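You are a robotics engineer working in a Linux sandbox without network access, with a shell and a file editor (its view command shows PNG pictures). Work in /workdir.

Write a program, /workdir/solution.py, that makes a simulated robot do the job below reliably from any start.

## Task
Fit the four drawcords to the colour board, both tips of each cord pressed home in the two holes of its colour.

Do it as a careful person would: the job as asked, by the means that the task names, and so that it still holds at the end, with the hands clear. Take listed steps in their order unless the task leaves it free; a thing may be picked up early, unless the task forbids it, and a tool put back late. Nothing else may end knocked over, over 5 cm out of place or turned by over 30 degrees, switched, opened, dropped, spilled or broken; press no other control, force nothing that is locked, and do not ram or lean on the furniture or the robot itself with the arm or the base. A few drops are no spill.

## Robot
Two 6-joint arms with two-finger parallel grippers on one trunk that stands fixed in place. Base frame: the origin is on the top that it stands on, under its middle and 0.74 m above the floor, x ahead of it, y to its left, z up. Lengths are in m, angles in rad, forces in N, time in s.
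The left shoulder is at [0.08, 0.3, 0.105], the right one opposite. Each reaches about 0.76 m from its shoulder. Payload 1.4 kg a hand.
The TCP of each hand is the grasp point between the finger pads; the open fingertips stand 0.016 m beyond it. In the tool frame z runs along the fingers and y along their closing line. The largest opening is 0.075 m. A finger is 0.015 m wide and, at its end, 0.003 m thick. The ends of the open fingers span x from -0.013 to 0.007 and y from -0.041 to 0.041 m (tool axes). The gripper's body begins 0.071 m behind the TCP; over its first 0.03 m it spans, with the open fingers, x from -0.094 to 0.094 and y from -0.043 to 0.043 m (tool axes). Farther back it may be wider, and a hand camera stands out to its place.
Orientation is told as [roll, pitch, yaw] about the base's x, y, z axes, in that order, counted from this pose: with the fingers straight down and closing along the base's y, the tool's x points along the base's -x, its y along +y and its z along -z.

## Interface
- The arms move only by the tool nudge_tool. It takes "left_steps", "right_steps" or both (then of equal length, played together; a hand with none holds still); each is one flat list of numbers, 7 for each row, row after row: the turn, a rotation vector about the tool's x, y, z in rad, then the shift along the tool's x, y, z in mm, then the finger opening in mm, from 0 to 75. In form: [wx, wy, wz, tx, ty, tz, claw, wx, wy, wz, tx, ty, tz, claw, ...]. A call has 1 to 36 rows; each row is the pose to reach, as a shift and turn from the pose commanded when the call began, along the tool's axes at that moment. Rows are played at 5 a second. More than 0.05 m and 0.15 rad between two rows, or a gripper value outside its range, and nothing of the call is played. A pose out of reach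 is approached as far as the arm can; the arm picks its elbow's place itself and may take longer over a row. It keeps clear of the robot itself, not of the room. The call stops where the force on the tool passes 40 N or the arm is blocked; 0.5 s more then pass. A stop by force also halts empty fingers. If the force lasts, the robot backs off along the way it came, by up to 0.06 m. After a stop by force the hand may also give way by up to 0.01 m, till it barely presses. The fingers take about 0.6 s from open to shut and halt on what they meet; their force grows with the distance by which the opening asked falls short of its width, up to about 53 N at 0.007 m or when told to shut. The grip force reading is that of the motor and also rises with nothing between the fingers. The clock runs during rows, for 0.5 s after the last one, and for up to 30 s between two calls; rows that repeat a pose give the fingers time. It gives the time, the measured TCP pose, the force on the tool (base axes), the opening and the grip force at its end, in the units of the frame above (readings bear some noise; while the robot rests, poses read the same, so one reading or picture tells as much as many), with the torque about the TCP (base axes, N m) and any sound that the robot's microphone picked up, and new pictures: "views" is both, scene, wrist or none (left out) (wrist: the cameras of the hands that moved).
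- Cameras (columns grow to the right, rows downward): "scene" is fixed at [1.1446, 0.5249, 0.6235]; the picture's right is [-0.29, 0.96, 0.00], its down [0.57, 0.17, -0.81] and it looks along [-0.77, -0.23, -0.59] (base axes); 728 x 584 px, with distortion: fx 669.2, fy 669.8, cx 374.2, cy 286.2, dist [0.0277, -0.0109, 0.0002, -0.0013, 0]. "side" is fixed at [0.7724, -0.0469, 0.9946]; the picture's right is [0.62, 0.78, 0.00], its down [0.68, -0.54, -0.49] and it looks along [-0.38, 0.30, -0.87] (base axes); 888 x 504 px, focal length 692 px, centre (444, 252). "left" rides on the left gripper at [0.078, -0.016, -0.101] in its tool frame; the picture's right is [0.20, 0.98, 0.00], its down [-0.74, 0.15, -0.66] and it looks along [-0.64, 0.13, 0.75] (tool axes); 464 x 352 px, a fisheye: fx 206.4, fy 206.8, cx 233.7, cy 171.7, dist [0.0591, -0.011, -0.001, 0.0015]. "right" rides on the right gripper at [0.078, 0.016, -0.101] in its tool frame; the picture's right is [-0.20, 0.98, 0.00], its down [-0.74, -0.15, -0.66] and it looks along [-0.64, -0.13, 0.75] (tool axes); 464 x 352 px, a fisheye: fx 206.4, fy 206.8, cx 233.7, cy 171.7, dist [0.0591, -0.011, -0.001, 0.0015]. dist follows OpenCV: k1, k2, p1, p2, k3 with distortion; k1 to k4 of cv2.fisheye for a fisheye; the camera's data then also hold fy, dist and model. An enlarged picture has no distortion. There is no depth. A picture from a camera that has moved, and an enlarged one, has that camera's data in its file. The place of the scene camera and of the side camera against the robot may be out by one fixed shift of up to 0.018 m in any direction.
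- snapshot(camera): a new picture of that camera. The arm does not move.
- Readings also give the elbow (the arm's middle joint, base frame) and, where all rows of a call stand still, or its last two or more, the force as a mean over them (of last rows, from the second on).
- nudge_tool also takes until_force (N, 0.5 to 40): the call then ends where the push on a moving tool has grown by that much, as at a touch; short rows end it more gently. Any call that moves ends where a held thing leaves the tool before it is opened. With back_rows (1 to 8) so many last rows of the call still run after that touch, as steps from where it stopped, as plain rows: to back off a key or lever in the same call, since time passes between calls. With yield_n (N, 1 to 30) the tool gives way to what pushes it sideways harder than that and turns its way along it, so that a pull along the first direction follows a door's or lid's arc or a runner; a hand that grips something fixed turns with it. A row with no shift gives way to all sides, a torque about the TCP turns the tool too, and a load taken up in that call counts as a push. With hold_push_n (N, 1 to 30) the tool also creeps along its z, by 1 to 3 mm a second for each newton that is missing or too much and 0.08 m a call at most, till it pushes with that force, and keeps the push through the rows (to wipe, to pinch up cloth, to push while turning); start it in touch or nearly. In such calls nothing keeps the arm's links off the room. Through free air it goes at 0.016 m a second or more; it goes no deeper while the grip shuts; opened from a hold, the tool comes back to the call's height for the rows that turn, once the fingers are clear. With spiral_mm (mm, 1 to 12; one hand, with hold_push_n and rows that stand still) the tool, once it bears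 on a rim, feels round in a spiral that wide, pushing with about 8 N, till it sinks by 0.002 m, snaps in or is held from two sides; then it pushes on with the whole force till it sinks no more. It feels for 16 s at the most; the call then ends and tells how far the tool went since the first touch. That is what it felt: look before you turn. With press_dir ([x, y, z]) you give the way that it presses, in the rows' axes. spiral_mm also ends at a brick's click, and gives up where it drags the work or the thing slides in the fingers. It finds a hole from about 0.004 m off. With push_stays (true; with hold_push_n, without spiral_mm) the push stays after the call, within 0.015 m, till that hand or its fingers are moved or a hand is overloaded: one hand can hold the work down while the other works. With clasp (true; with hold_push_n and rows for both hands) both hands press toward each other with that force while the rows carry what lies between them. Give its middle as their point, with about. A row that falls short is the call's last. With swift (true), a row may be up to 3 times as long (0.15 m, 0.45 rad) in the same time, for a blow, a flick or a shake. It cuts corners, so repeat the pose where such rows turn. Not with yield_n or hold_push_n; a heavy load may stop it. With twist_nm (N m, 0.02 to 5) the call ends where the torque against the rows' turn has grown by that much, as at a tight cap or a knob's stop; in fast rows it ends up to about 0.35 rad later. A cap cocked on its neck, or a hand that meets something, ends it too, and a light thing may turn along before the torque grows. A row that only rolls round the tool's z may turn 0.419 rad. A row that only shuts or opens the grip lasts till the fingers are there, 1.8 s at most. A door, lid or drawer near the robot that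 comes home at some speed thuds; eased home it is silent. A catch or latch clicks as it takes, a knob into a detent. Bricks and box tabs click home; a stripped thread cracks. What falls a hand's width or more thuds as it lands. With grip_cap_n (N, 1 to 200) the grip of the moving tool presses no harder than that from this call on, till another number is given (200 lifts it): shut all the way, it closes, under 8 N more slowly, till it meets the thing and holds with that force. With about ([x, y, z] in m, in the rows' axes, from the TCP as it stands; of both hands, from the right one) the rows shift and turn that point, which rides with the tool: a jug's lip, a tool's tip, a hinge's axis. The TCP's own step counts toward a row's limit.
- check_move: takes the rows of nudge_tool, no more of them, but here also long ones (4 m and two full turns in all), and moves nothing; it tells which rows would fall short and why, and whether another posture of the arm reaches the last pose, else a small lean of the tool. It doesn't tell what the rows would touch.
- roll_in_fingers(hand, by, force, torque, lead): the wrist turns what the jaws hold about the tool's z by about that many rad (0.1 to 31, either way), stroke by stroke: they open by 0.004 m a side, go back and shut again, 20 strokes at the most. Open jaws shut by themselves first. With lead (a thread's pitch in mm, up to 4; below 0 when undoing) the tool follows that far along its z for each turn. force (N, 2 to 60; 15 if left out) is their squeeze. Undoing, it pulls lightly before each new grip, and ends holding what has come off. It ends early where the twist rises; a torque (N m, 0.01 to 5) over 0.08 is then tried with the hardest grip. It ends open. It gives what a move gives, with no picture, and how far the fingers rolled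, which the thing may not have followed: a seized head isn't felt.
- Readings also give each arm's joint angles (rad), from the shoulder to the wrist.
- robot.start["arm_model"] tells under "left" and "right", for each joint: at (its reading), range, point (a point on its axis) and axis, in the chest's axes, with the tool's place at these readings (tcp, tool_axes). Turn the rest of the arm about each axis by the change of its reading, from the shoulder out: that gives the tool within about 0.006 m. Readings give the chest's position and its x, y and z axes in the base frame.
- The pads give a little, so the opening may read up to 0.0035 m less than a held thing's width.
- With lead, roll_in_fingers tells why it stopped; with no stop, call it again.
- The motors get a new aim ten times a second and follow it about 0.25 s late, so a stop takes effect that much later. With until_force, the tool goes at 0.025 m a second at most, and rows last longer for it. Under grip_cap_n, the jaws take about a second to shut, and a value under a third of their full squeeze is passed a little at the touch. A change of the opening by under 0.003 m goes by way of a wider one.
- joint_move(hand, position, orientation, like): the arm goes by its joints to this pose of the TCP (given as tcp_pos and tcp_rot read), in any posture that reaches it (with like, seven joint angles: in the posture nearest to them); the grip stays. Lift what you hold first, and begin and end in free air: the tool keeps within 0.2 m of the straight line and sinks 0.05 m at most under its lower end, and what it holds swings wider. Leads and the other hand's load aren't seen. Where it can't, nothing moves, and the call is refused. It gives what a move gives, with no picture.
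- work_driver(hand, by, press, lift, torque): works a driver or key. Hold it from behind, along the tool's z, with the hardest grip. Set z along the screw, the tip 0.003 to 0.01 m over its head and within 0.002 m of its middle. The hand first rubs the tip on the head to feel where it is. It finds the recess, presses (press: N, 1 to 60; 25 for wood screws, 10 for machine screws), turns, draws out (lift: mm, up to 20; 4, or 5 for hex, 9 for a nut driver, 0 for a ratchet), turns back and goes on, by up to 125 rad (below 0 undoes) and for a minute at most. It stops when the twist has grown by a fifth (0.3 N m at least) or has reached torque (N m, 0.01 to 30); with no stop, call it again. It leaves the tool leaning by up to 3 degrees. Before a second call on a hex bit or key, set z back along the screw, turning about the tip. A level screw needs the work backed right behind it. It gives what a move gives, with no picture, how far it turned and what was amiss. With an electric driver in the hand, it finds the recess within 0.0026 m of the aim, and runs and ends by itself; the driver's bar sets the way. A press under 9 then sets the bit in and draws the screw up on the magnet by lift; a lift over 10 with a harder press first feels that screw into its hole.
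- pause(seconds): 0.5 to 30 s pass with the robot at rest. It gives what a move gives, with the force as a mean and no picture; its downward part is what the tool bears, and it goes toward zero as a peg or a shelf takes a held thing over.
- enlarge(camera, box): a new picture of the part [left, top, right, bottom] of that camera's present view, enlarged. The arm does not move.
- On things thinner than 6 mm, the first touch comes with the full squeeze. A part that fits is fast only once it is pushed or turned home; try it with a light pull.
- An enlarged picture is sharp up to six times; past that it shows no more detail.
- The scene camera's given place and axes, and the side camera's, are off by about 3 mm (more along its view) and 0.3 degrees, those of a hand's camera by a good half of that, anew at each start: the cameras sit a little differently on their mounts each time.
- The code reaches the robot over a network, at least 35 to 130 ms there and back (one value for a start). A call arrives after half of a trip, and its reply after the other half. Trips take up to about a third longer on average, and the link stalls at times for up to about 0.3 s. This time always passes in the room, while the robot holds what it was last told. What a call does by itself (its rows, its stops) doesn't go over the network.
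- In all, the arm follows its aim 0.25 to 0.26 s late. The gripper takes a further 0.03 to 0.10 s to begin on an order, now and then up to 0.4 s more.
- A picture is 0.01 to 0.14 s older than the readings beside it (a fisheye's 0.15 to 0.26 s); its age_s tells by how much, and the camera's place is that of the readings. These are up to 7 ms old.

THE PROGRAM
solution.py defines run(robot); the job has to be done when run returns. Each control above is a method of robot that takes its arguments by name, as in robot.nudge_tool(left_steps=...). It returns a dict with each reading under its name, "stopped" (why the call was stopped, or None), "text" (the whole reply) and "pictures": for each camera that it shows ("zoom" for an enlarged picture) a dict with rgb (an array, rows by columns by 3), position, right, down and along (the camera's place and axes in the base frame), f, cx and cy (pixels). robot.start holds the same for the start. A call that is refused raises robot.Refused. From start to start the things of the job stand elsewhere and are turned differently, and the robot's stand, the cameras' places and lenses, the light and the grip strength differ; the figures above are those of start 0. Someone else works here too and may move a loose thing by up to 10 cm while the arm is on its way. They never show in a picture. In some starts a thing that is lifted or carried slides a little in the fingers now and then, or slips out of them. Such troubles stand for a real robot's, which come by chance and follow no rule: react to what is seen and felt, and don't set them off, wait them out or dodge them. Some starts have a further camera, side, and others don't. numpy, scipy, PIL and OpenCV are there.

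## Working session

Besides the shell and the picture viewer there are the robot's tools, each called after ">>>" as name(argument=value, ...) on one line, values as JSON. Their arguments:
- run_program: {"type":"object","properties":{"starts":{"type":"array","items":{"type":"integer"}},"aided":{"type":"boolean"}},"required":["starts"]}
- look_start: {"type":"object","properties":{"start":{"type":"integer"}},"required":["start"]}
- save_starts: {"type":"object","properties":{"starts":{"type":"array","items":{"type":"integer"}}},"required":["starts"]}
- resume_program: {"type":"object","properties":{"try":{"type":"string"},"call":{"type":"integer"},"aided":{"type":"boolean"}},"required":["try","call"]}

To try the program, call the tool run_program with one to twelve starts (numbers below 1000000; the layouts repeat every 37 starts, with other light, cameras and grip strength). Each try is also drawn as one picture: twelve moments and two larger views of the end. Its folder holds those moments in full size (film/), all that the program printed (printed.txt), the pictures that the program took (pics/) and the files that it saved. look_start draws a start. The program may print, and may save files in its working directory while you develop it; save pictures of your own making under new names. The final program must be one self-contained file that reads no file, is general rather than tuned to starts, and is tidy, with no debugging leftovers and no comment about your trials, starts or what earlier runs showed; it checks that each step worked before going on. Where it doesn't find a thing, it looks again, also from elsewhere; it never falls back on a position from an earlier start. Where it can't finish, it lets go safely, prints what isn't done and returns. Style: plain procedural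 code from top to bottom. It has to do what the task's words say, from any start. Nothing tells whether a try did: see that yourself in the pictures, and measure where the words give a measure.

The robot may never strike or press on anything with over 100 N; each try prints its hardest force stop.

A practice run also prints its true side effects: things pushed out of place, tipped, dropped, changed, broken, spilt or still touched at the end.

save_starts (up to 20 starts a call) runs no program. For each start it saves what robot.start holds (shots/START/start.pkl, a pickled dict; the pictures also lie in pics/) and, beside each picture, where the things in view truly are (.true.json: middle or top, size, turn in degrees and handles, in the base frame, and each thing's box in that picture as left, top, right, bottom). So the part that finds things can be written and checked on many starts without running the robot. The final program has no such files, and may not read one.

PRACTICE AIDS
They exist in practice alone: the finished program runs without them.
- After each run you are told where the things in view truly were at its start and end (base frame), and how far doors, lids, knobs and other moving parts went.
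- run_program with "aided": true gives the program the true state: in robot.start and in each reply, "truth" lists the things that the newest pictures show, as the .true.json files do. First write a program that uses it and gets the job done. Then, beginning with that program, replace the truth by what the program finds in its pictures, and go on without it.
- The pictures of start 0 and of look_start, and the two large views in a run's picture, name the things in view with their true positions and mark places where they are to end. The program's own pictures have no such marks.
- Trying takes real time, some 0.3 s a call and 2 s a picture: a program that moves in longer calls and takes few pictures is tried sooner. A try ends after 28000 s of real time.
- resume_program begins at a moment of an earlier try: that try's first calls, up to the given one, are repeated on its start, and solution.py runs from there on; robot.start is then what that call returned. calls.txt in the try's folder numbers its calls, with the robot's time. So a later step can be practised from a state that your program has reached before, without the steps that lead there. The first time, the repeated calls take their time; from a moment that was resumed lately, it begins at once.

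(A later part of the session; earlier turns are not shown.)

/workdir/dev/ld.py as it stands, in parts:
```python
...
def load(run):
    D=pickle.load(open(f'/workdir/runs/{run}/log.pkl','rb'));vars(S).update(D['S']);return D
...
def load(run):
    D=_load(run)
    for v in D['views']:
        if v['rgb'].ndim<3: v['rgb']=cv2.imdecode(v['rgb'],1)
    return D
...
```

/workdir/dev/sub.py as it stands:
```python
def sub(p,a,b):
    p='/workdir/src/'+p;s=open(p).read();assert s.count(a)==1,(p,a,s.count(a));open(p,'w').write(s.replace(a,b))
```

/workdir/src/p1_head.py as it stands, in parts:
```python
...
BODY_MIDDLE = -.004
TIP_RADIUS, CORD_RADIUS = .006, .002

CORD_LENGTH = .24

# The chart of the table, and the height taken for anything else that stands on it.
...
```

```bash
cd /workdir; cat dev/build.sh dev/log.py dev/ld.py; ls dev; ls runs 2>/dev/null | head -50; nproc; free -g
```

```text
#!/bin/bash
# build.sh side|noside|mix shots [extra file]
cd /workdir
case $1 in side) W="True";; noside) W="False";; *) W="int(robot.start['pictures']['scene']['rgb'].sum())%2==0";; esac
{ cat src/p[1-8]*.py; echo "SHOOT=$2"; echo "def WITH_SIDE(robot): return $W"; cat dev/log.py; [ -n "$3" ] && cat $3; } > solution.py
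python3 -m pyflakes solution.py 2>/dev/null | grep -v redefinition | head

import pickle,time,traceback
np.set_printoptions(precision=4,suppress=True,linewidth=200)
class Capped(Exception): pass
CAP=600
LOG=[];VIEWS=[];PANELS=[];SHOTS=[];STATES=[]
class Spy:
    def __init__(s,r,side=True):
        s.r=r;s.start=dict(r.start);s.Refused=r.Refused;s.n=0;s.truth={};s.pics=0;s.side='side' in r.start['pictures']
        if not side: s.start['pictures']={k:v for k,v in r.start['pictures'].items() if k!='side'}
    def __getattr__(s,n):
        f=getattr(s.r,n)
        def g(**k):
            if s.n>=CAP: raise Capped()
            r=f(**k);s.n+=1;s.last=r;s.pics+=len(r.get('pictures') or ())
            if r.get('truth'):
                for c in COLOURS:
                    t=[mm(toboard(t['centre'])) for t in r['truth'] if t['name']==c+' cord tip']
                    if t: s.truth[c]=t
            return r
        return g
_play=play
def play(w,pace=1.,rest=2):
    q0=S.q;c0=S.command;ok=_play(w,pace,rest);r=S.reply
    LOG.append(dict(kind='move',n=S.robot.n,q0=q0,c0=c0,q=S.q,c=S.command,F=r['left_force'],T=r['left_torque'],t=r['time_s'],o=r['left_opening']))
    x=[l for l in r['text'].split('\n') if not l.startswith(('left_','right_','chest','time','left joints','stops so far'))]
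    if x or not ok: say('   !',S.robot.n,r['time_s'],r['stopped'],[l[:200] for l in x])
    return ok
TRACE=open('trace.txt','w')
def say(*a): print(*a,file=TRACE,flush=True)
def keep(v,tag=''):
    if v is None: return
    w=dict({k:x for k,x in v.items() if k not in('label','pale')},tag=tag,q=S.q,slack=S.slack,n=S.robot.n,seated=set(S.seated))
    w['rgb']=cv2.imencode('.jpg',v['rgb'],[1,95,cv2.IMWRITE_JPEG_SAMPLING_FACTOR,cv2.IMWRITE_JPEG_SAMPLING_FACTOR_444])[1];VIEWS.append(w);return v
def dump(name='log.pkl'):
    fx={c:{k:x for k,x in v.items() if k not in('label','pale','rgb')} for c,v in S.fixed.items()}
    pickle.dump(dict(log=LOG,views=VIEWS,states=STATES,S=dict({k:v for k,v in vars(S).items() if k not in('robot','reply')},fixed=fx)),open(name,'wb'))
def toboard(c): return (np.array(c)-[.4375,.339,0])@turn(UP,np.pi/4)
def mm(x): return np.round(np.array(x)*1000,1).tolist()
def crop(v,im,P,r=.022,n=260):
    u=project(v,P);h=r*v['f']/np.linalg.norm(P-v['position']);M=np.array([[n/2/h,0,n/2-u[0]*n/2/h],[0,n/2/h,n/2-u[1]*n/2/h]])
    return cv2.warpAffine(im,M,(n,n)),M
def panel(v,t,sh,txt,n=160,r=.03):
    im,M=crop(v,v['rgb'],t.centre,r,n);c=t.centre+sh
    mid=c+BODY_MIDDLE*t.axis;s=unit(mid-v['position']);ac=unit(np.cross(s,t.axis));pl=np.stack([np.cross(ac,s),ac]);sl=int(round(np.arccos(min(1,abs(s@t.axis)))/DEG))
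    for u in project(v,mid+(INSIDE[sl]+OUTSIDE[sl])/2@pl): cv2.circle(im,tuple(np.rint(M@np.r_[u,1]).astype(int)),1,(255,255,0),-1)
    cv2.circle(im,tuple(np.rint(M@np.r_[project(v,c+PIN_END*t.axis),1]).astype(int)),2,(255,0,255),-1)
    cv2.putText(im,txt,(2,12),0,.38,(0,0,0),3);cv2.putText(im,txt,(2,12),0,.38,(255,255,255),1)
    return im[:,:,::-1].copy()
def D_say(*a): say(f"[{S.robot.n} {S.reply['time_s']:.0f}s]",*a)
def D_tips(tag,views,tips,extra=None):
    out=[]
    for t in tips[:2]:
        out.append(f"{COLOURS[t.colour][0]}{np.round(t.centre*1000).astype(int).tolist()} az{np.arctan2(t.axis[1],t.axis[0])/DEG:.0f} tilt{np.arccos(-t.axis[2])/DEG:.0f} w{np.round(t.wrong,2)} r{np.round(t.right,2)}"+(f" sh{mm(t.shifts[-1])}" if tag in('again',) else ''))
    if extra:
        h,p,R=extra;t=tips[0];a=t.axis@R;out.append(f"was {mm(h.centre)} {np.arctan2(-h.axis[0],h.axis[2])/DEG:.0f} now {mm((t.centre-p)@R)} {np.arctan2(-a[0],a[2])/DEG:.0f} {np.arcsin(a[1])/DEG:.0f}")
    D_say(tag,len(tips),' | '.join(out))
    if not tag.startswith('check') or tag=='check 0':
        for v in views: keep(v,tag)
    for t in tips[:1 if tag!='examine' else 2]:
        for v,sh in zip(views,t.shifts): PANELS.append(panel(v,t,sh,f"{S.robot.n} {tag} {v['camera']}"))
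def D_state(tag,p): D_say(tag,mm(hand()[0]-p),'F',S.reply['left_force'],'open',S.reply['left_opening'])
def D_pin(tag,held,hole): D_say(tag,mm(pin_place(held)-HOLES[hole]),'F',S.reply['left_force'])
def D_shot(tag,P=(0,0,.06),r=.16):
    if not SHOOT: return
    for v in list(S.fixed.values())[:SHOOT]:
        z=enlarged(v,np.array(P),r)
        if z: im,_=crop(z,z['rgb'],np.array(P),r,360);cv2.putText(im,f"{S.robot.n} {tag}",(2,14),0,.5,(0,0,0),1);SHOTS.append(im[:,:,::-1].copy())
def D_chart():
    STATES.append(dict(n=S.robot.n,lying=list(S.lying),seated=set(S.seated),q=S.q))
    D_say('chart',[len(x) for x in S.lying],[int(lies_on_board(c)) for c in range(4)])
def sheet(ims,cols,name,per):
    for k in range(0,len(ims),per):
        x=ims[k:k+per];x=x+[x[0]*0]*(-len(x)%cols);cv2.imwrite(f'{name}{k//per}.jpg',np.vstack([np.hstack(x[i:i+cols]) for i in range(0,len(x),cols)]))
def finish():
    sheet(PANELS,12,'fits',96);sheet(SHOTS,5,'shots',20);dump()
    print('calls',S.robot.n,'pictures',S.robot.pics,'cpu',round(time.process_time()),'side' if 'side' in S.fixed else 'no side',sorted(S.seated))
_run=run
def run(robot):
    try: _run(Spy(robot,WITH_SIDE(robot)))
    except Capped: print('capped')
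    except BaseException: traceback.print_exc(file=TRACE);TRACE.flush();raise
    finally: finish()
import pickle,glob,time,sys,os
exec(''.join(open(f).read() for f in sorted(glob.glob('/workdir/src/p[1-8]*.py'))))
sys.path.insert(0,'/workdir/dev');from montage import montage
np.set_printoptions(precision=4,suppress=True,linewidth=200)
def load(run):
    D=pickle.load(open(f'/workdir/runs/{run}/log.pkl','rb'));vars(S).update(D['S']);return D
def toboard(c): return (np.array(c)-[.4375,.339,0])@turn(UP,np.pi/4)
def review(v): return make_view(v,v['position'],v['axes'],v['balance'])
def show(v,tips):
    im=v['rgb'].copy()
    for t in tips:
        mid=t.centre+BODY_MIDDLE*t.axis;s=unit(mid-v['position']);ac=unit(np.cross(s,t.axis));pl=np.stack([np.cross(ac,s),ac]);sl=int(round(np.arccos(abs(s@t.axis))/DEG))
        for u in project(v,mid+(INSIDE[sl]+OUTSIDE[sl])/2@pl): cv2.circle(im,tuple(np.rint(u).astype(int)),1,(255,255,0),-1)
        cv2.circle(im,tuple(np.rint(project(v,t.centre+PIN_END*t.axis)).astype(int)),2,(255,0,255),-1)
    return im
def err(t,T):
    g=min(T,key=lambda g:np.linalg.norm(toboard(g['centre'])-t.centre));a=heading(np.array((g['yaw']-135)*DEG))
    d=(t.centre-toboard(g['centre']))*1e3
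    return f"[{d@a:.1f} {d@np.cross(UP,a):.1f} {d[2]:.1f} {np.arccos(min(1,t.axis@a))/DEG:.0f}° w{t.wrong.max():.2f} r{t.right.min():.2f}]"
def crop(v,im,P,r=.022,n=260):
    u=project(v,P);h=r*v['f']/np.linalg.norm(P-v['position']);M=np.array([[n/2/h,0,n/2-u[0]*n/2/h],[0,n/2/h,n/2-u[1]*n/2/h]])
    return cv2.warpAffine(im,M,(n,n)),M
def panel(v,t,n=260,lab=False):
    im=v['rgb']
    if lab: im=np.array([[90,90,90],[0,200,0],[255,0,0],[0,0,255],[255,160,0]],np.uint8)[v['label']];im[v['pale']]=230
    im,M=crop(v,im,t.centre,n=n)
    mid=t.centre+BODY_MIDDLE*t.axis;s=unit(mid-v['position']);ac=unit(np.cross(s,t.axis));pl=np.stack([np.cross(ac,s),ac]);sl=int(round(np.arccos(abs(s@t.axis))/DEG))
    for O,c in((INSIDE,(255,255,0)),(OUTSIDE,(0,0,0))):
        for u in project(v,mid+O[sl]@pl): cv2.circle(im,tuple(np.rint(M@np.r_[u,1]).astype(int)),1,c,-1)
    cv2.circle(im,tuple(np.rint(M@np.r_[project(v,t.centre+PIN_END*t.axis),1]).astype(int)),3,(255,0,255),-1)
    return im[:,:,::-1].copy()
def grid(rows,out='/workdir/viz/m1.png'):
    W=max(sum(x.shape[1] for x in r) for r in rows)
    cv2.imwrite(out,np.vstack([np.hstack(r+[np.zeros((r[0].shape[0],W-sum(x.shape[1] for x in r),3),np.uint8)]) for r in rows]))
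_load=load
def load(run):
    D=_load(run)
    for v in D['views']:
        if v['rgb'].ndim<3: v['rgb']=cv2.imdecode(v['rgb'],1)
    return D
def mm(x): return np.round(np.array(x)*1000,1).tolist()
a1.py
a2.py
a3.py
base.py
build.sh
e1.py
e10.py
e11.py
e2.py
e3.py
e4.py
e5.py
e6.py
e7.py
e8.py
e9.py
ld.py
log.py
montage.py
mot0.py
reach.py
rod.py
shapes.pkl
sub.py
t1.py
t10.py
t11.py
t12.py
t13.py
t2.py
t3.py
t4.py
t5.py
t6.py
t7.py
t8.py
t9.py
tools.py
trace_cords.py
vis0.py
003_start0
004_start1
005_start0
006_start0
007_start0
008_start0
009_start0
010_start0
011_start0
012_start0
012_start17
012_start27
013_start0
013_start24
013_start34
013_start36
014_start0
015_start0
016_start0
017_start0
018_start0
018_start1
019_start0
2
               total        used        free      shared  buff/cache   available
Mem:               3           0           3           0           0           3
Swap:              0           0           0
```

View /workdir/start0/pics/000_scene.png

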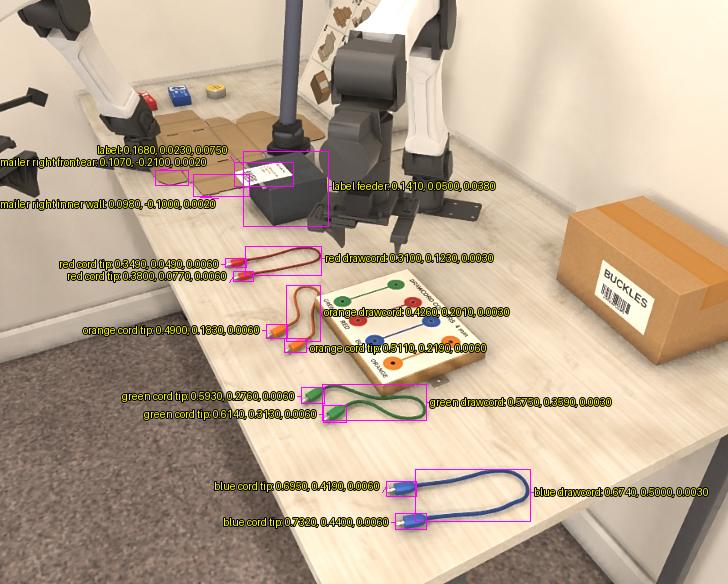

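```bash
cd /workdir; ls runs/017_start0 | head -30; cut -c1-260 runs/017_start0/trace.txt | head -150
```

```text
calls.txt
film
film.png
fits0.jpg
fits1.jpg
fits2.jpg
fits3.jpg
fits4.jpg
fits5.jpg
fits6.jpg
fits7.jpg
fits8.jpg
fits9.jpg
log.pkl
pics
printed.txt
shots0.jpg
shots1.jpg
shots2.jpg
shots3.jpg
solution.py
trace.txt
[24 37s] survey 9 [1.2 3.9 1.2 1.3 1.1 2.  2.2 2.4 1.8] [-0.5, 3.0, -14.6, -77.1, -9.6, 81.9, 27.3, -3.5, 0.7, 1.4, 2.5, -5.4, 0.0, 0.9, -1.9, -4.0, 0.3, -0.7, -3.5]
[30 41s] chart [392, 450, 343, 490] [0, 0, 0, 0]
[30 41s] rough 4 o[-35, -138, 6] az-74 tilt87 w[0.1] r[0.85] | o[-75, -148, 6] az-77 tilt90 w[0.1] r[0.83]
[32 41s] examine 2 o[-34, -138, 6] az-75 tilt90 w[0.17 0.12] r[0.9  0.86] | o[-75, -148, 6] az-75 tilt90 w[0.17 0.13] r[0.9  0.85]
[32 41s] grip 40 0.08 [ 0.19 -0.74 -0.64]
[37 47s] again 1 o[-74, -148, 6] az-74 tilt91 w[0.17 0.11 0.2 ] r[0.9  0.86 0.8 ] sh[-0.1, 0.1, -0.2]
[39 51s] down [0.3, -2.6, 0.5] F [-1.1, 0.3, 3.2] open 0.0245
[40 52s] shut [-0.3, -3.1, 0.1] F [-1.9, 0.3, 1.7] open 0.0108
[47 63s] hanging 1 o[89, -9, 133] az136 tilt26 w[0.13 0.   0.31] r[0.91 0.   0.92]
[54 75s] touch 0.4 [1.1, -0.9, 7.7]
[59 77s] in hand 1 o[65, -32, 44] az-155 tilt3 w[0.1  0.03 0.05] r[0.66 0.29 0.2 ] | was [-1.8, 0.0, 16.2] 40 now [-2.2, -0.3, 15.8] 40 0
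[59 77s] seating 6 [ 0.54  0.31 -0.78] 0.16
[63 82s] aim [-0.3, -0.1, 3.6] F [1.4, -0.2, 0.8]
[64 84s] press 5 [0.3, 1.1, -4.6] F [-1.6, 0.3, 7.4]
   ! 65 86.6 None ['heard: snap']
[65 87s] press 12 [-3.4, -0.7, -11.2] F [0.1, 0.4, 12.7]
[74 92s] examine 0 
[80 102s] examine 0 
[84 107s] chart [390, 424, 343, 0] [0, 0, 0, 0]
[84 107s] rough 2 o[90, -11, 28] az125 tilt89 w[0.13] r[0.72] | o[-10, 18, 35] az149 tilt129 w[0.3] r[0.75]
[86 107s] examine 1 o[91, -14, 31] az110 tilt63 w[0.06 0.15] r[0.61 0.89]
[86 107s] grip -71 0.56 [ 0.23 -0.07 -0.97]
[92 116s] again 1 o[90, -15, 31] az104 tilt65 w[0.07 0.   0.11] r[0.56 0.   0.94] sh[-0.0, -0.0, 0.0]
[94 119s] down [0.9, 1.6, 6.1] F [3.4, 0.8, 1.8] open 0.0237
[95 121s] shut [1.9, 1.5, 6.2] F [4.2, 0.4, 1.5] open 0.0
[102 126s] examine 0 
[108 134s] examine 0 
[112 140s] chart [390, 446, 343, 0] [0, 0, 0, 0]
[112 140s] rough 1 o[114, -31, 16] az-60 tilt160 w[0.16] r[0.82]
[114 140s] examine 2 o[115, -31, 14] az55 tilt38 w[0.26 0.18] r[0.98 0.88] | o[107, -48, 43] az142 tilt17 w[0.51 0.17] r[0.13 0.65]
[118 145s] chart [390, 430, 343, 0] [0, 0, 0, 0]
[118 145s] rough 4 b[279, -138, 6] az-107 tilt88 w[0.12] r[0.9] | b[239, -127, 7] az-111 tilt84 w[0.12] r[0.9]
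[120 145s] examine 2 b[279, -138, 6] az-107 tilt90 w[0.11 0.1 ] r[0.94 0.82] | b[239, -126, 6] az-107 tilt90 w[0.1  0.12] r[0.93 0.81]
[120 145s] shift by 0.002 [284.4, 0.3, 14.7] [ 0.77 -0.04 -0.64] to [48.6, 180.2, 14.7] 59 cost 0.58 0.86
[123 156s] down [-0.1, -0.1, 2.4] F [0.4, -0.8, 2.4] open 0.0241
[124 158s] shut [0.5, 0.1, 2.4] F [-1.1, -0.8, 1.6] open 0.0001
[132 168s] chart [390, 456, 335, 0] [0, 0, 0, 0]
[132 168s] rough 4 b[281, -140, 7] az-109 tilt82 w[0.12] r[0.92] | b[232, -124, 7] az-110 tilt86 w[0.12] r[0.88]
[134 168s] examine 2 b[281, -140, 6] az-105 tilt90 w[0.11 0.09] r[0.93 0.82] | b[232, -123, 6] az-108 tilt90 w[0.1  0.12] r[0.93 0.8 ]
[134 168s] shift by 0.002 [293.3, -0.3, 14.7] [ 0.69 -0.34 -0.64] to [-27.4, 195.2, 14.7] 76 cost 0.58 0.78
[137 178s] down [1.7, -0.2, 6.8] F [0.0, -0.1, 1.8] open 0.0237
[138 180s] shut [2.1, -0.9, 5.7] F [-2.2, -1.6, 0.8] open 0.0
[145 188s] chart [390, 436, 342, 0] [0, 0, 0, 0]
[145 188s] rough 4 b[285, -131, 7] az-110 tilt86 w[0.12] r[0.91] | b[234, -117, 6] az-112 tilt88 w[0.13] r[0.9]
[147 188s] examine 2 b[285, -130, 6] az-108 tilt90 w[0.11 0.1 ] r[0.94 0.82] | b[235, -116, 6] az-111 tilt90 w[0.09 0.13] r[0.94 0.81]
[147 188s] shift by 0.002 [300.4, 8.0, 14.7] [ 0.57 -0.51 -0.64] to [10.9, 140.7, 14.7] 94 cost 0.76 0.96
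[150 200s] down [1.6, -0.2, 3.1] F [-1.2, -1.5, 1.1] open 0.0239
[151 201s] shut [2.0, 0.6, 1.9] F [-3.5, -1.8, 0.9] open 0.0004
[159 212s] chart [393, 462, 341, 0] [0, 0, 0, 0]
[159 212s] rough 4 b[284, -135, 7] az-111 tilt82 w[0.12] r[0.92] | b[230, -109, 7] az-110 tilt85 w[0.12] r[0.9]
[161 212s] examine 2 b[284, -134, 6] az-106 tilt90 w[0.11 0.11] r[0.93 0.81] | b[230, -109, 6] az-108 tilt90 w[0.1  0.12] r[0.92 0.8 ]
[161 212s] shift by 0.002 [271.3, 5.0, 14.7] [ 0.75  0.17 -0.64] to [101.5, 133.2, 14.7] 37 cost 0.76 1.14
[164 222s] down [-0.1, -1.7, 0.9] F [-2.6, -0.8, 2.9] open 0.024
[165 224s] shut [-0.0, -1.1, 1.1] F [-2.1, -1.9, 2.3] open 0.0
[173 235s] chart [476, 521, 383, 0] [1, 1, 1, 0]
[173 235s] rough 4 g[64, -155, 6] az-75 tilt89 w[0.14] r[0.78] | g[64, -154, 7] az-71 tilt94 w[0.17] r[0.79]
[175 235s] examine 2 g[105, -144, 6] az-75 tilt90 w[0.16 0.14] r[0.87 0.85] | g[65, -155, 6] az-76 tilt90 w[0.16 0.14] r[0.87 0.83]
[175 235s] shift by 0.006 [62.6, -147.2, 16.9] [ 0.11 -0.41 -0.91] to [97.1, 137.3, 16.9] 59 cost 0.05 0.22
[180 242s] again 1 g[64, -154, 5] az-75 tilt90 w[0.15 0.   0.1 ] r[0.87 0.   0.83] sh[-5.7, 2.3, -5.6]
[182 246s] down [3.1, -0.6, 6.8] F [0.3, -0.4, 1.8] open 0.0238
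[183 248s] shut [2.6, -0.4, 5.0] F [0.3, -0.6, 3.1] open 0.0106
[195 268s] chart [437, 440, 355, 0] [0, 0, 0, 0]
[195 268s] rough 4 b[281, -140, 7] az-111 tilt83 w[0.11] r[0.91] | b[173, -67, 6] az-146 tilt90 w[0.14] r[0.9]
[197 268s] examine 1 b[281, -139, 6] az-107 tilt89 w[0.1  0.11] r[0.93 0.81]
[197 268s] shift by 0.002 [250.7, -7.5, 14.7] [ 0.71  0.29 -0.64] to [135.5, 176.4, 14.7] 29 cost 0.84 1.41
   ! 198 279.1 stopped in row 23 (left hand): the arm was blocked; the commanded pose is now the measured one ['stops so far: 1', 'stopped in row 23 (left hand): the arm was blocked; the commanded pose is now the measured one']
   ! 199 284.4 None ['stops so far: 1']
   ! 203 286.8 None ['stops so far: 1']
[204 287s] chart [434, 493, 354, 0] [0, 0, 0, 0]
[204 287s] rough 4 b[281, -140, 7] az-111 tilt83 w[0.11] r[0.91] | b[173, -67, 6] az-147 tilt89 w[0.13] r[0.9]
[206 287s] examine 1 b[281, -139, 6] az-107 tilt89 w[0.1  0.11] r[0.93 0.81]
[206 287s] shift by 0.002 [199.7, -45.5, 15.3] [ 0.67  0.24 -0.71] to [81.0, 108.9, 15.3] 26 cost 0.81 1.42
   ! 207 296.1 None ['stops so far: 1']
   ! 208 297.7 None ['stops so far: 1']
   ! 209 299.3 None ['stops so far: 1']
[209 299s] down [0.5, -0.7, 7.0] F [-2.8, 0.1, 1.2] open 0.0246
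   ! 210 300.9 None ['stops so far: 1']
[210 301s] shut [0.6, -0.8, 2.6] F [-4.8, -0.2, 0.3] open 0.0015
   ! 211 304.3 None ['stops so far: 1']
   ! 212 307.0 None ['stops so far: 1']
   ! 213 314.0 None ['stops so far: 1']
   ! 214 315.4 None ['stops so far: 1']
   ! 215 317.0 None ['stops so far: 1']
   ! 216 318.8 None ['stops so far: 1']
   ! 219 322.9 None ['stops so far: 1']
[222 323s] chart [417, 438, 398, 0] [0, 0, 0, 0]
[222 323s] rough 3 b[171, 44, 7] az-85 tilt99 w[0.16] r[0.8] | b[170, 43, 7] az-92 tilt93 w[0.18] r[0.78]
[224 323s] examine 1 b[171, 43, 6] az-92 tilt90 w[0.15 0.14] r[0.86 0.78]
[224 323s] grip 40 0.07 [-0.03 -0.77 -0.64]
   ! 225 328.5 None ['stops so far: 1']
   ! 226 329.7 None ['stops so far: 1']
[230 330s] again 1 b[171, 43, 6] az-91 tilt91 w[0.14 0.11 0.27] r[0.87 0.77 0.71] sh[0.4, -0.2, -0.1]
   ! 231 332.0 None ['stops so far: 1']
   ! 232 333.4 None ['stops so far: 1']
[232 333s] down [-0.2, -1.3, 0.5] F [-1.9, -1.4, 2.0] open 0.0235
   ! 233 334.9 None ['stops so far: 1']
[233 335s] shut [0.6, -2.0, 0.7] F [2.4, 0.6, 2.7] open 0.011
   ! 234 339.0 None ['stops so far: 1']
   ! 235 346.1 None ['stops so far: 1']
   ! 236 347.4 None ['stops so far: 1']
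[240 347s] hanging 1 b[28, 0, 72] az-86 tilt25 w[0.1  0.05 0.14] r[0.91 0.35 0.47]
   ! 243 351.6 None ['stops so far: 1']
   ! 244 353.4 None ['stops so far: 1']
   ! 245 356.0 None ['stops so far: 1']
   ! 246 357.2 None ['stops so far: 1']
   ! 247 359.8 None ['stops so far: 1']
[247 360s] touch 2.8 [-0.8, -2.2, 9.2]
   ! 248 361.6 None ['stops so far: 1']
[252 362s] in hand 1 b[16, -31, 45] az103 tilt1 w[0.09 0.07 0.08] r[0.66 0.42 0.08] | was [-1.4, 0.0, 14.7] 40 now [-0.5, -0.3, 15.2] 37 -0
[252 362s] seating 4 [ 0.55  0.26 -0.79] 0.06
   ! 253 363.8 None ['stops so far: 1']
   ! 255 365.3 None ['stops so far: 1']
   ! 256 366.5 None ['stops so far: 1']
   ! 257 367.7 None ['stops so far: 1']
[257 368s] aim [-0.5, -0.4, 1.3] F [2.5, -1.2, -0.8]
   ! 258 369.9 None ['stops so far: 1']
[258 370s] press 5 [-0.2, 0.5, -5.6] F [2.8, -1.8, 6.6]
   ! 259 372.1 None ['heard: snap', 'stops so far: 1']
[259 372s] press 12 [-0.4, 1.3, -10.7] F [-0.6, 0.1, 10.7]
   ! 260 373.7 None ['stops so far: 1']
   ! 261 375.2 None ['stops so far: 1']
   ! 262 377.4 None ['stops so far: 1']
[268 377s] examine 0 
   ! 269 385.5 None ['stops so far: 1']
   ! 270 386.7 None ['stops so far: 1']
[274 387s] examine 0 
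   ! 275 391.7 None ['stops so far: 1']
[278 392s] chart [431, 440, 0, 0] [0, 0, 0, 0]
[278 392s] rough 1 b[46, -52, 28] az-63 tilt89 w[0.15] r[0.62]
[280 392s] examine 1 b[47, -54, 29] az-62 tilt86 w[0.12 0.14] r[0.46 0.78]
   ! 281 396.0 None ['stops so far: 1']
[285 396s] examine 2 b[47, -54, 29] az-62 tilt86 w[0.13 0.15 0.15] r[0.46 0.78 0.66] | b[39, -43, 29] az134 tilt89 w[0.21 0.34 0.16] r[0.43 0.62 0.48]
   ! 286 400.3 None ['stops so far: 1']
[289 400s] chart [435, 440, 0, 0] [0, 0, 0, 0]
[289 400s] rough 4 r[-227, -145, 6] az-93 tilt88 w[0.1] r[0.84] | r[-269, -143, 6] az-94 tilt88 w[0.12] r[0.87]
[291 400s] examine 2 r[-226, -145, 6] az-92 tilt90 w[0.13 0.11] r[0.93 0.86] | r[-268, -144, 6] az-92 tilt90 w[0.12 0.13] r[0.93 0.87]
[291 400s] grip 40 0.14 [-0.02 -0.77 -0.64]
   ! 292 406.4 None ['stops so far: 1']
[296 406s] again 1 r[-226, -145, 6] az-90 tilt92 w[0.13 0.11 0.14] r[0.92 0.87 0.8 ] sh[-0.8, -1.0, 0.1]
   ! 297 408.6 None ['stops so far: 1']
   ! 298 410.1 None ['stops so far: 1']
[298 410s] down [0.4, -2.9, 0.9] F [-0.9, 1.7, 4.0] open 0.0237
   ! 299 411.7 None ['stops so far: 1']
[299 412s] shut [-0.8, -3.7, 1.2] F [0.4, 1.4, 3.5] open 0.0106
   ! 300 414.8 None ['stops so far: 1']
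   ! 301 420.7 None ['stops so far: 1']
   ! 302 422.1 None ['stops so far: 1']
[306 422s] hanging 1 r[-35, 25, 76] az-88 tilt17 w[0.09 0.04 0.03] r[0.92 0.34 0.37]
   ! 309 426.0 None ['stops so far: 1']
   ! 310 427.8 None ['stops so far: 1']
```

View /workdir/runs/017_start0/shots0.jpg

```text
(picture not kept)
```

```bash
cd /workdir; grep -v "stops so far: 1'\]$" runs/017_start0/trace.txt | tail -n +112 | cut -c1-230 | head -70; cat dev/t13.py; cat dev/sub.py
```

```text
[348 474s] shut [-1.9, -0.5, 2.6] F [0.0, 0.9, 2.3] open 0.0
[356 480s] examine 1 r[30, -7, 30] az-19 tilt77 w[0.14 0.05 0.03] r[0.57 0.58 0.19]
[356 480s] grip 32 0.75 [ 0.67 -0.23 -0.71]
[361 489s] again 1 r[30, -7, 30] az-17 tilt74 w[0.12 0.03 0.13] r[0.44 0.47 0.6 ] sh[0.1, 0.2, 0.0]
[363 493s] down [3.8, -2.6, 2.8] F [-1.2, 0.0, 4.5] open 0.0237
[364 495s] shut [4.2, -2.7, 1.3] F [-0.6, 0.9, 4.8] open 0.0032
[371 500s] examine 1 r[47, -13, 28] az-13 tilt89 w[0.15 0.08 0.35] r[0.68 0.72 0.72]
[371 500s] grip 39 0.76 [ 0.75 -0.17 -0.64]
[376 506s] again 1 r[47, -13, 28] az-12 tilt90 w[0.16 0.07 0.08] r[0.69 0.59 0.62] sh[-0.0, 0.1, -0.1]
[378 510s] down [2.1, -3.4, 2.8] F [-0.4, 0.4, 4.3] open 0.0238
[379 512s] shut [2.5, -3.2, 1.4] F [-0.7, -1.2, 2.8] open 0.011
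   ! 381 520.8 stopped in row 36 (left hand): the force on the tool passed its limit at 477 N (the readings are from after the stop); the commanded pose is now the measured one ['stops so far: 2, the hardest at 477 N', 'stopped in
   ! 382 523.7 None ['stops so far: 2, the hardest at 477 N']
   ! 383 524.9 None ['stops so far: 2, the hardest at 477 N']
   ! 384 527.3 None ['stops so far: 2, the hardest at 477 N']
[384 527s] touch -3.0 [3.4, -2.2, 7.0]
   ! 385 528.9 None ['stops so far: 2, the hardest at 477 N']
   ! 386 530.1 None ['stops so far: 2, the hardest at 477 N']
[390 530s] in hand 1 r[-26, 19, 50] az52 tilt7 w[0.13 0.16 0.14] r[0.39 0.12 0.58] | was [-3.4, 0.0, 18.8] 39 now [-1.4, -0.5, 18.7] 34 -1
[390 530s] seating 3 [ 0.5   0.23 -0.83] 0.07
   ! 391 532.8 None ['stops so far: 2, the hardest at 477 N']
   ! 392 534.0 None ['stops so far: 2, the hardest at 477 N']
   ! 394 535.4 None ['stops so far: 2, the hardest at 477 N']
   ! 395 536.6 None ['stops so far: 2, the hardest at 477 N']
   ! 396 537.8 None ['stops so far: 2, the hardest at 477 N']
   ! 397 539.0 None ['stops so far: 2, the hardest at 477 N']
   ! 398 540.2 None ['stops so far: 2, the hardest at 477 N']
[398 540s] aim [8.8, -8.5, 9.3] F [5.8, -2.2, 0.7]
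   ! 399 542.4 None ['stops so far: 2, the hardest at 477 N']
[399 542s] press 5 [6.3, -11.1, -0.3] F [3.1, -4.9, 7.2]
   ! 400 543.5 None ['stops so far: 2, the hardest at 477 N']
   ! 401 544.8 None ['stops so far: 2, the hardest at 477 N']
   ! 402 546.1 None ['stops so far: 2, the hardest at 477 N']
   ! 403 547.9 None ['stops so far: 2, the hardest at 477 N']
   ! 404 549.1 None ['stops so far: 2, the hardest at 477 N']
   ! 405 551.5 None ['stops so far: 2, the hardest at 477 N']
[405 552s] touch 0.1 [2.2, -2.2, 6.3]
   ! 406 553.1 None ['stops so far: 2, the hardest at 477 N']
   ! 407 554.3 None ['stops so far: 2, the hardest at 477 N']
[411 554s] in hand 1 r[-28, 20, 44] az40 tilt7 w[0.13 0.07 0.11] r[0.38 0.12 0.59] | was [-2.2, -0.5, 19.8] 34 now [-1.3, -0.4, 19.1] 27 -1
[411 554s] seating 3 [ 0.4   0.23 -0.89] 0.1
   ! 412 557.0 None ['stops so far: 2, the hardest at 477 N']
   ! 413 558.2 None ['stops so far: 2, the hardest at 477 N']
   ! 415 559.6 None ['stops so far: 2, the hardest at 477 N']
   ! 416 560.8 None ['stops so far: 2, the hardest at 477 N']
   ! 417 562.0 None ['stops so far: 2, the hardest at 477 N']
   ! 418 563.2 None ['stops so far: 2, the hardest at 477 N']
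   ! 419 564.4 None ['stops so far: 2, the hardest at 477 N']
[419 564s] aim [6.2, -3.2, 5.8] F [1.8, -2.8, -0.9]
   ! 420 566.4 None ['stops so far: 2, the hardest at 477 N']
[420 566s] press 5 [3.5, -5.1, -0.3] F [3.3, -2.3, 10.5]
   ! 421 567.4 None ['stops so far: 2, the hardest at 477 N']
   ! 422 568.8 None ['stops so far: 2, the hardest at 477 N']
   ! 423 570.0 None ['stops so far: 2, the hardest at 477 N']
   ! 424 571.1 None ['stops so far: 2, the hardest at 477 N']
   ! 425 572.3 None ['stops so far: 2, the hardest at 477 N']
   ! 426 573.5 None ['stops so far: 2, the hardest at 477 N']
[426 574s] aim [6.1, -3.8, 5.7] F [2.7, 0.5, 0.1]
   ! 427 575.5 None ['stops so far: 2, the hardest at 477 N']
[427 576s] press 5 [3.8, -5.8, 0.3] F [1.3, -2.9, 9.6]
   ! 428 576.7 None ['stops so far: 2, the hardest at 477 N']
   ! 429 577.9 None ['stops so far: 2, the hardest at 477 N']
   ! 430 579.1 None ['stops so far: 2, the hardest at 477 N']
   ! 431 580.3 None ['stops so far: 2, the hardest at 477 N']
   ! 432 581.5 None ['stops so far: 2, the hardest at 477 N']
   ! 433 582.7 None ['stops so far: 2, the hardest at 477 N']
[433 583s] aim [6.3, -2.3, 4.1] F [2.3, -0.7, -2.9]
   ! 434 584.7 None ['stops so far: 2, the hardest at 477 N']
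[434 585s] press 5 [4.7, -3.6, -0.6] F [3.8, -2.5, 9.3]
   ! 435 585.9 None ['stops so far: 2, the hardest at 477 N']
exec(open('/workdir/dev/ld.py').read())
D=load('014_start0');st=pickle.load(open('shots/0/start.pkl','rb'));S.seated=set();S.failed=[];S.lying=[np.zeros((0,3))]*4
def D_say(*a): print(*a)
views=[make_view(dict(st['pictures'][c],camera=c,doubt=.0005),*S.placed[c]) for c in('scene','side')]
t0=time.time();chart_cords(views[:1]);print([len(x) for x in S.lying],[lies_on_board(c) for c in range(4)],time.time()-t0)
table=table_grid()[S.open_table>-.03];table[:,2]=surface(table)+.006
def take(g): return None
for c in range(4):
    tips=find_tips(views[:1],c,table)[:2];t0=time.time();g=fitting_grip(tips)
    print(COLOURS[c],[mm(t.centre) for t in tips],g and (round(g.cost,2),g.R[:,2]),len(cord_pieces(tips[0])),round(time.time()-t0,1))
    shift_cord(tips);print(round(time.time()-t0,1));S.failed=[]
axis=np.array([-np.sin(.7),0,np.cos(.7)]);h=SimpleNamespace(centre=PAD+.0085*axis,axis=axis)
for k in(6,7,4,5,2,3,0,1):
    p=seating_pose(h,k);print(k,round(np.arctan2(p.R[1,2],p.R[0,2])/DEG),round(np.arccos(-p.R[2,2])/DEG),round(p.cost,2));S.seated.add(k)
p=S.lying[3];print(mm(p[(abs(p[:,:2])<BOARD_HALF-.005).all(1)]))
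def sub(p,a,b):
    p='/workdir/src/'+p;s=open(p).read();assert s.count(a)==1,(p,a,s.count(a));open(p,'w').write(s.replace(a,b))
```

```bash
cd /workdir; cp -r src src_old; cat > /tmp/ed1.py <<'EOF'
exec(open('/workdir/dev/sub.py').read())
sub('p1_head.py','''TIP_RADIUS, CORD_RADIUS = .006, .002

CORD_LENGTH = .24
''','''TIP_RADIUS, CORD_RADIUS = .006, .002
CORD_LENGTH = .265
''')
EOF
python3 /tmp/ed1.py; python3 - <<'EOF'
import pickle,numpy as np
st=pickle.load(open('/workdir/shots/0/start.pkl','rb'));print(np.round(st['arm_model']['left']['range'],2))
import os;print(sorted(map(int,os.listdir('/workdir/shots'))))
d=pickle.load(open('/workdir/dev/shapes.pkl','rb'));print(type(d),list(d)[:3] if isinstance(d,dict) else len(d));k=list(d)[0];print(d[k] if not hasattr(d[k],'shape') else d[k].shape)
EOF
ls shots/0 shots/0/pics; head -c 900 shots/0/pics/*scene*.true.json
```

```text
[[-2.58  3.02]
 [-1.54  2.06]
 [ 0.    0.  ]
 [ 0.03  3.05]
 [-1.54  1.54]
 [ 0.03  3.11]
 [-2.06  2.06]]
[0, 1, 2, 3, 5, 6, 7, 8, 9, 10, 11, 12, 14, 15, 16, 17, 18, 19, 20, 21, 22, 23, 24, 25, 26, 27, 28, 29, 30, 31, 32, 33, 34, 35, 36, 41, 50]
<class 'dict'> ['0r', '0o', '0g']
{'line': array([[-0.26718006, -0.12670975],
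       [-0.26723603, -0.12531012],
       [-0.26728102, -0.12391686],
       [-0.26731549, -0.12252974],
       [-0.26733985, -0.12114852],
       [-0.26735455, -0.11977295],
       [-0.26736003, -0.11840279],
       [-0.26735671, -0.1170378 ],
       [-0.26734504, -0.11567774],
       [-0.26732544, -0.11432237],
       [-0.26729836, -0.11297144],
       [-0.26726422, -0.11162471],
       [-0.26722348, -0.11028194],
       [-0.26717655, -0.10894289],
       [-0.26712387, -0.10760732],
       [-0.26706589, -0.10627499],
       [-0.26700303, -0.10494564],
       [-0.26693573, -0.10361905],
       [-0.26686442, -0.10229497],
       [-0.26678955, -0.10097315],
       [-0.26671155, -0.09965336],
       [-0.26663084, -0.09833536],
       [-0.26654788, -0.09701889],
       [-0.26646308, -0.09570373],
       [-0.26637689, -0.09438963],
       [-0.26628975, -0.09307634],
       [-0.26620208, -0.09176362],
       [-0.26611433, -0.09045124],
       [-0.26602693, -0.08913895],
       [-0.26594031, -0.08782651],
       [-0.26585491, -0.08651367],
       [-0.26577116, -0.0852002 ],
       [-0.26568951, -0.08388586],
       [-0.26561038, -0.08257039],
       [-0.26553421, -0.08125357],
       [-0.26546143, -0.07993514],
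       [-0.26539249, -0.07861487],
       [-0.26532781, -0.07729251],
       [-0.26526784, -0.07596782],
       [-0.265213  , -0.07464057],
       [-0.26516373, -0.0733105 ],
       [-0.26512047, -0.07197738],
       [-0.26508366, -0.07064097],
       [-0.26505372, -0.06930102],
       [-0.26503109, -0.06795729],
       [-0.26501622, -0.06660953],
       [-0.26500952, -0.06525752],
       [-0.26501145, -0.063901  ],
       [-0.26502243, -0.06253973],
       [-0.2650429 , -0.06117348],
       [-0.2650733 , -0.059802  ],
       [-0.26511404, -0.05842505],
       [-0.26516445, -0.05704283],
       [-0.26522183, -0.05565634],
       [-0.26528329, -0.05426667],
       [-0.26534592, -0.0528749 ],
       [-0.26540681, -0.0514821 ],
       [-0.26546307, -0.05008936],
       [-0.26551179, -0.04869776],
       [-0.26555008, -0.04730838],
       [-0.26557503, -0.04592231],
       [-0.26558373, -0.04454062],
       [-0.26557329, -0.0431644 ],
       [-0.2655408 , -0.04179472],
       [-0.26548337, -0.04043268],
       [-0.26539809, -0.03907935],
       [-0.26528205, -0.0377358 ],
       [-0.26513236, -0.03640314],
       [-0.26494611, -0.03508243],
       [-0.26472041, -0.03377476],
       [-0.26445234, -0.0324812 ],
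       [-0.26413902, -0.03120285],
       [-0.26377752, -0.02994078],
       [-0.26336496, -0.02869608],
       [-0.26289844, -0.02746982],
       [-0.2623751 , -0.0262631 ],
       [-0.26179426, -0.02507767],
       [-0.26115801, -0.02391611],
       [-0.26046861, -0.02278103],
       [-0.25972834, -0.02167507],
       [-0.25893945, -0.02060084],
       [-0.25810421, -0.01956099],
       [-0.25722489, -0.01855813],
       [-0.25630375, -0.01759489],
       [-0.25534307, -0.0166739 ],
       [-0.2543451 , -0.01579778],
       [-0.25331212, -0.01496916],
       [-0.25224639, -0.01419068],
       [-0.25115018, -0.01346494],
       [-0.25002574, -0.01279459],
       [-0.24887536, -0.01218224],
       [-0.24770129, -0.01163053],
       [-0.24650581, -0.01114207],
       [-0.24529117, -0.01071951],
       [-0.24405964, -0.01036546],
       [-0.2428135 , -0.01008255],
       [-0.241555  , -0.0098734 ],
       [-0.24028642, -0.00974065],
       [-0.23901001, -0.00968692],
       [-0.23772811, -0.00971471],
       [-0.23644404, -0.00982398],
       [-0.23516211, -0.0100124 ],
       [-0.23388663, -0.01027752],
       [-0.23262193, -0.01061693],
       [-0.23137232, -0.01102818],
       [-0.23014212, -0.01150886],
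       [-0.22893566, -0.01205654],
       [-0.22775725, -0.01266877],
       [-0.22661122, -0.01334314],
       [-0.22550189, -0.01407721],
       [-0.22443358, -0.01486856],
       [-0.2234106 , -0.01571475],
       [-0.22243729, -0.01661335],
       [-0.22151795, -0.01756194],
       [-0.22065672, -0.01855805],
       [-0.2198549 , -0.01959868],
       [-0.2191117 , -0.02068047],
       [-0.2184263 , -0.02180001],
       [-0.21779787, -0.02295393],
       [-0.21722559, -0.02413884],
       [-0.21670864, -0.02535135],
       [-0.21624618, -0.02658806],
       [-0.21583738, -0.02784561],
       [-0.21548143, -0.02912059],
       [-0.21517749, -0.03040962],
       [-0.21492475, -0.03170932],
       [-0.21472227, -0.03301645],
       [-0.21456811, -0.0343295 ],
       [-0.21445968, -0.03564807],
       [-0.21439439, -0.03697173],
       [-0.21436963, -0.03830009],
       [-0.21438281, -0.03963272],
       [-0.21443132, -0.04096923],
       [-0.21451257, -0.0423092 ],
       [-0.21462396, -0.04365222],
       [-0.21476289, -0.04499789],
       [-0.21492676, -0.0463458 ],
       [-0.21511298, -0.04769553],
       [-0.21531894, -0.04904669],
       [-0.21554204, -0.05039886],
       [-0.21577969, -0.05175163],
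       [-0.2160293 , -0.05310459],
       [-0.21628825, -0.05445734],
       [-0.21655395, -0.05580947],
       [-0.2168238 , -0.05716057],
       [-0.21709521, -0.05851022],
       [-0.21736557, -0.05985803],
       [-0.21763229, -0.06120357],
       [-0.21789277, -0.06254645],
       [-0.21814441, -0.06388626],
       [-0.21838493, -0.06522264],
       [-0.21861442, -0.06655563],
       [-0.21883396, -0.06788547],
       [-0.21904466, -0.06921237],
       [-0.21924762, -0.07053656],
       [-0.21944393, -0.07185825],
       [-0.2196347 , -0.07317768],
       [-0.21982103, -0.07449506],
       [-0.22000401, -0.07581061],
       [-0.22018475, -0.07712456],
       [-0.22036434, -0.07843713],
       [-0.22054388, -0.07974854],
       [-0.22072448, -0.08105901],
       [-0.22090723, -0.08236877],
       [-0.22109324, -0.08367805],
       [-0.2212836 , -0.08498705],
       [-0.22147941, -0.086296  ],
       [-0.22168177, -0.08760513],
       [-0.22189179, -0.08891466],
       [-0.22211056, -0.09022481],
       [-0.22233918, -0.09153581],
       [-0.22257875, -0.09284786],
       [-0.22283037, -0.09416121],
       [-0.22309514, -0.09547607],
       [-0.22337361, -0.09679255],
       [-0.22366374, -0.09811031],
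       [-0.22396268, -0.09942884],
       [-0.22426759, -0.10074764],
       [-0.22457563, -0.1020662 ],
       [-0.22488398, -0.10338402],
       [-0.22518978, -0.1047006 ],
       [-0.22549021, -0.10601544],
       [-0.22578242, -0.10732802],
       [-0.22606357, -0.10863786],
       [-0.22633084, -0.10994444],
       [-0.22658137, -0.11124727],
       [-0.22681234, -0.11254583],
       [-0.22702091, -0.11383963],
       [-0.22720423, -0.11512817],
       [-0.22735947, -0.11641093],
       [-0.22748379, -0.11768743],
       [-0.22757436, -0.11895715],
       [-0.22762833, -0.12021959],
       [-0.22764286, -0.12147425],
       [-0.22761513, -0.12272062],
       [-0.22754229, -0.12395821],
       [-0.22742151, -0.12518651],
       [-0.22724994, -0.12640502],
       [-0.22702475, -0.12761323],
       [-0.2267431 , -0.12881064]]), 'A': array([-0.26763992, -0.14248202,  0.006     ]), 'B': array([-0.22592062, -0.14460334,  0.006     ]), 'a': array([-0.0348995 , -0.99939083,  0.        ])}
shots/0:
pics
start.pkl

shots/0/pics:
000_left.json
000_left.png
000_left.true.json
000_right.json
000_right.png
000_right.true.json
000_scene.json
000_scene.png
000_scene.true.json
000_side.json
000_side.png
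000_side.true.json
{"time_s": 0.0, "things": [{"name": "green drawcord", "centre": [0.575, 0.359, 0.003], "corners": [[0.58, 0.284, 0.006], [0.582, 0.416, 0.002], [0.559, 0.41, 0.002], [0.572, 0.289, 0.006]], "top_z": 0.006, "box": [322, 384, 426, 420]}, {"name": "green cord tip", "centre": [0.593, 0.276, 0.006], "size": [0.012, 0.012, 0.032], "yaw": 60.0, "tilt": 90, "foot_top_z": [0.0, 0.012], "box": [301, 387, 324, 403]}, {"name": "green cord tip", "centre": [0.614, 0.313, 0.006], "size": [0.012, 0.012, 0.032], "yaw": 60.0, "tilt": 90, "foot_top_z": [0.0, 0.012], "box": [323, 405, 346, 422]}, {"name": "red drawcord", "centre": [0.31, 0.123, 0.003], "corners": [[0.37, 0.089, 0.006], [0.291, 0.171, 0.002], [0.266, 0.146, 0.002], [0.339, 0.06, 0.006]], "top_z": 0.006, "box": [245, 246, 321, 275]}, {"name": "red cord tip", "centre": [0.349, 0.049, 0.006], "size": [0.012, 0.012, 0.032], "yaw": 43.0, "tilt": 
```

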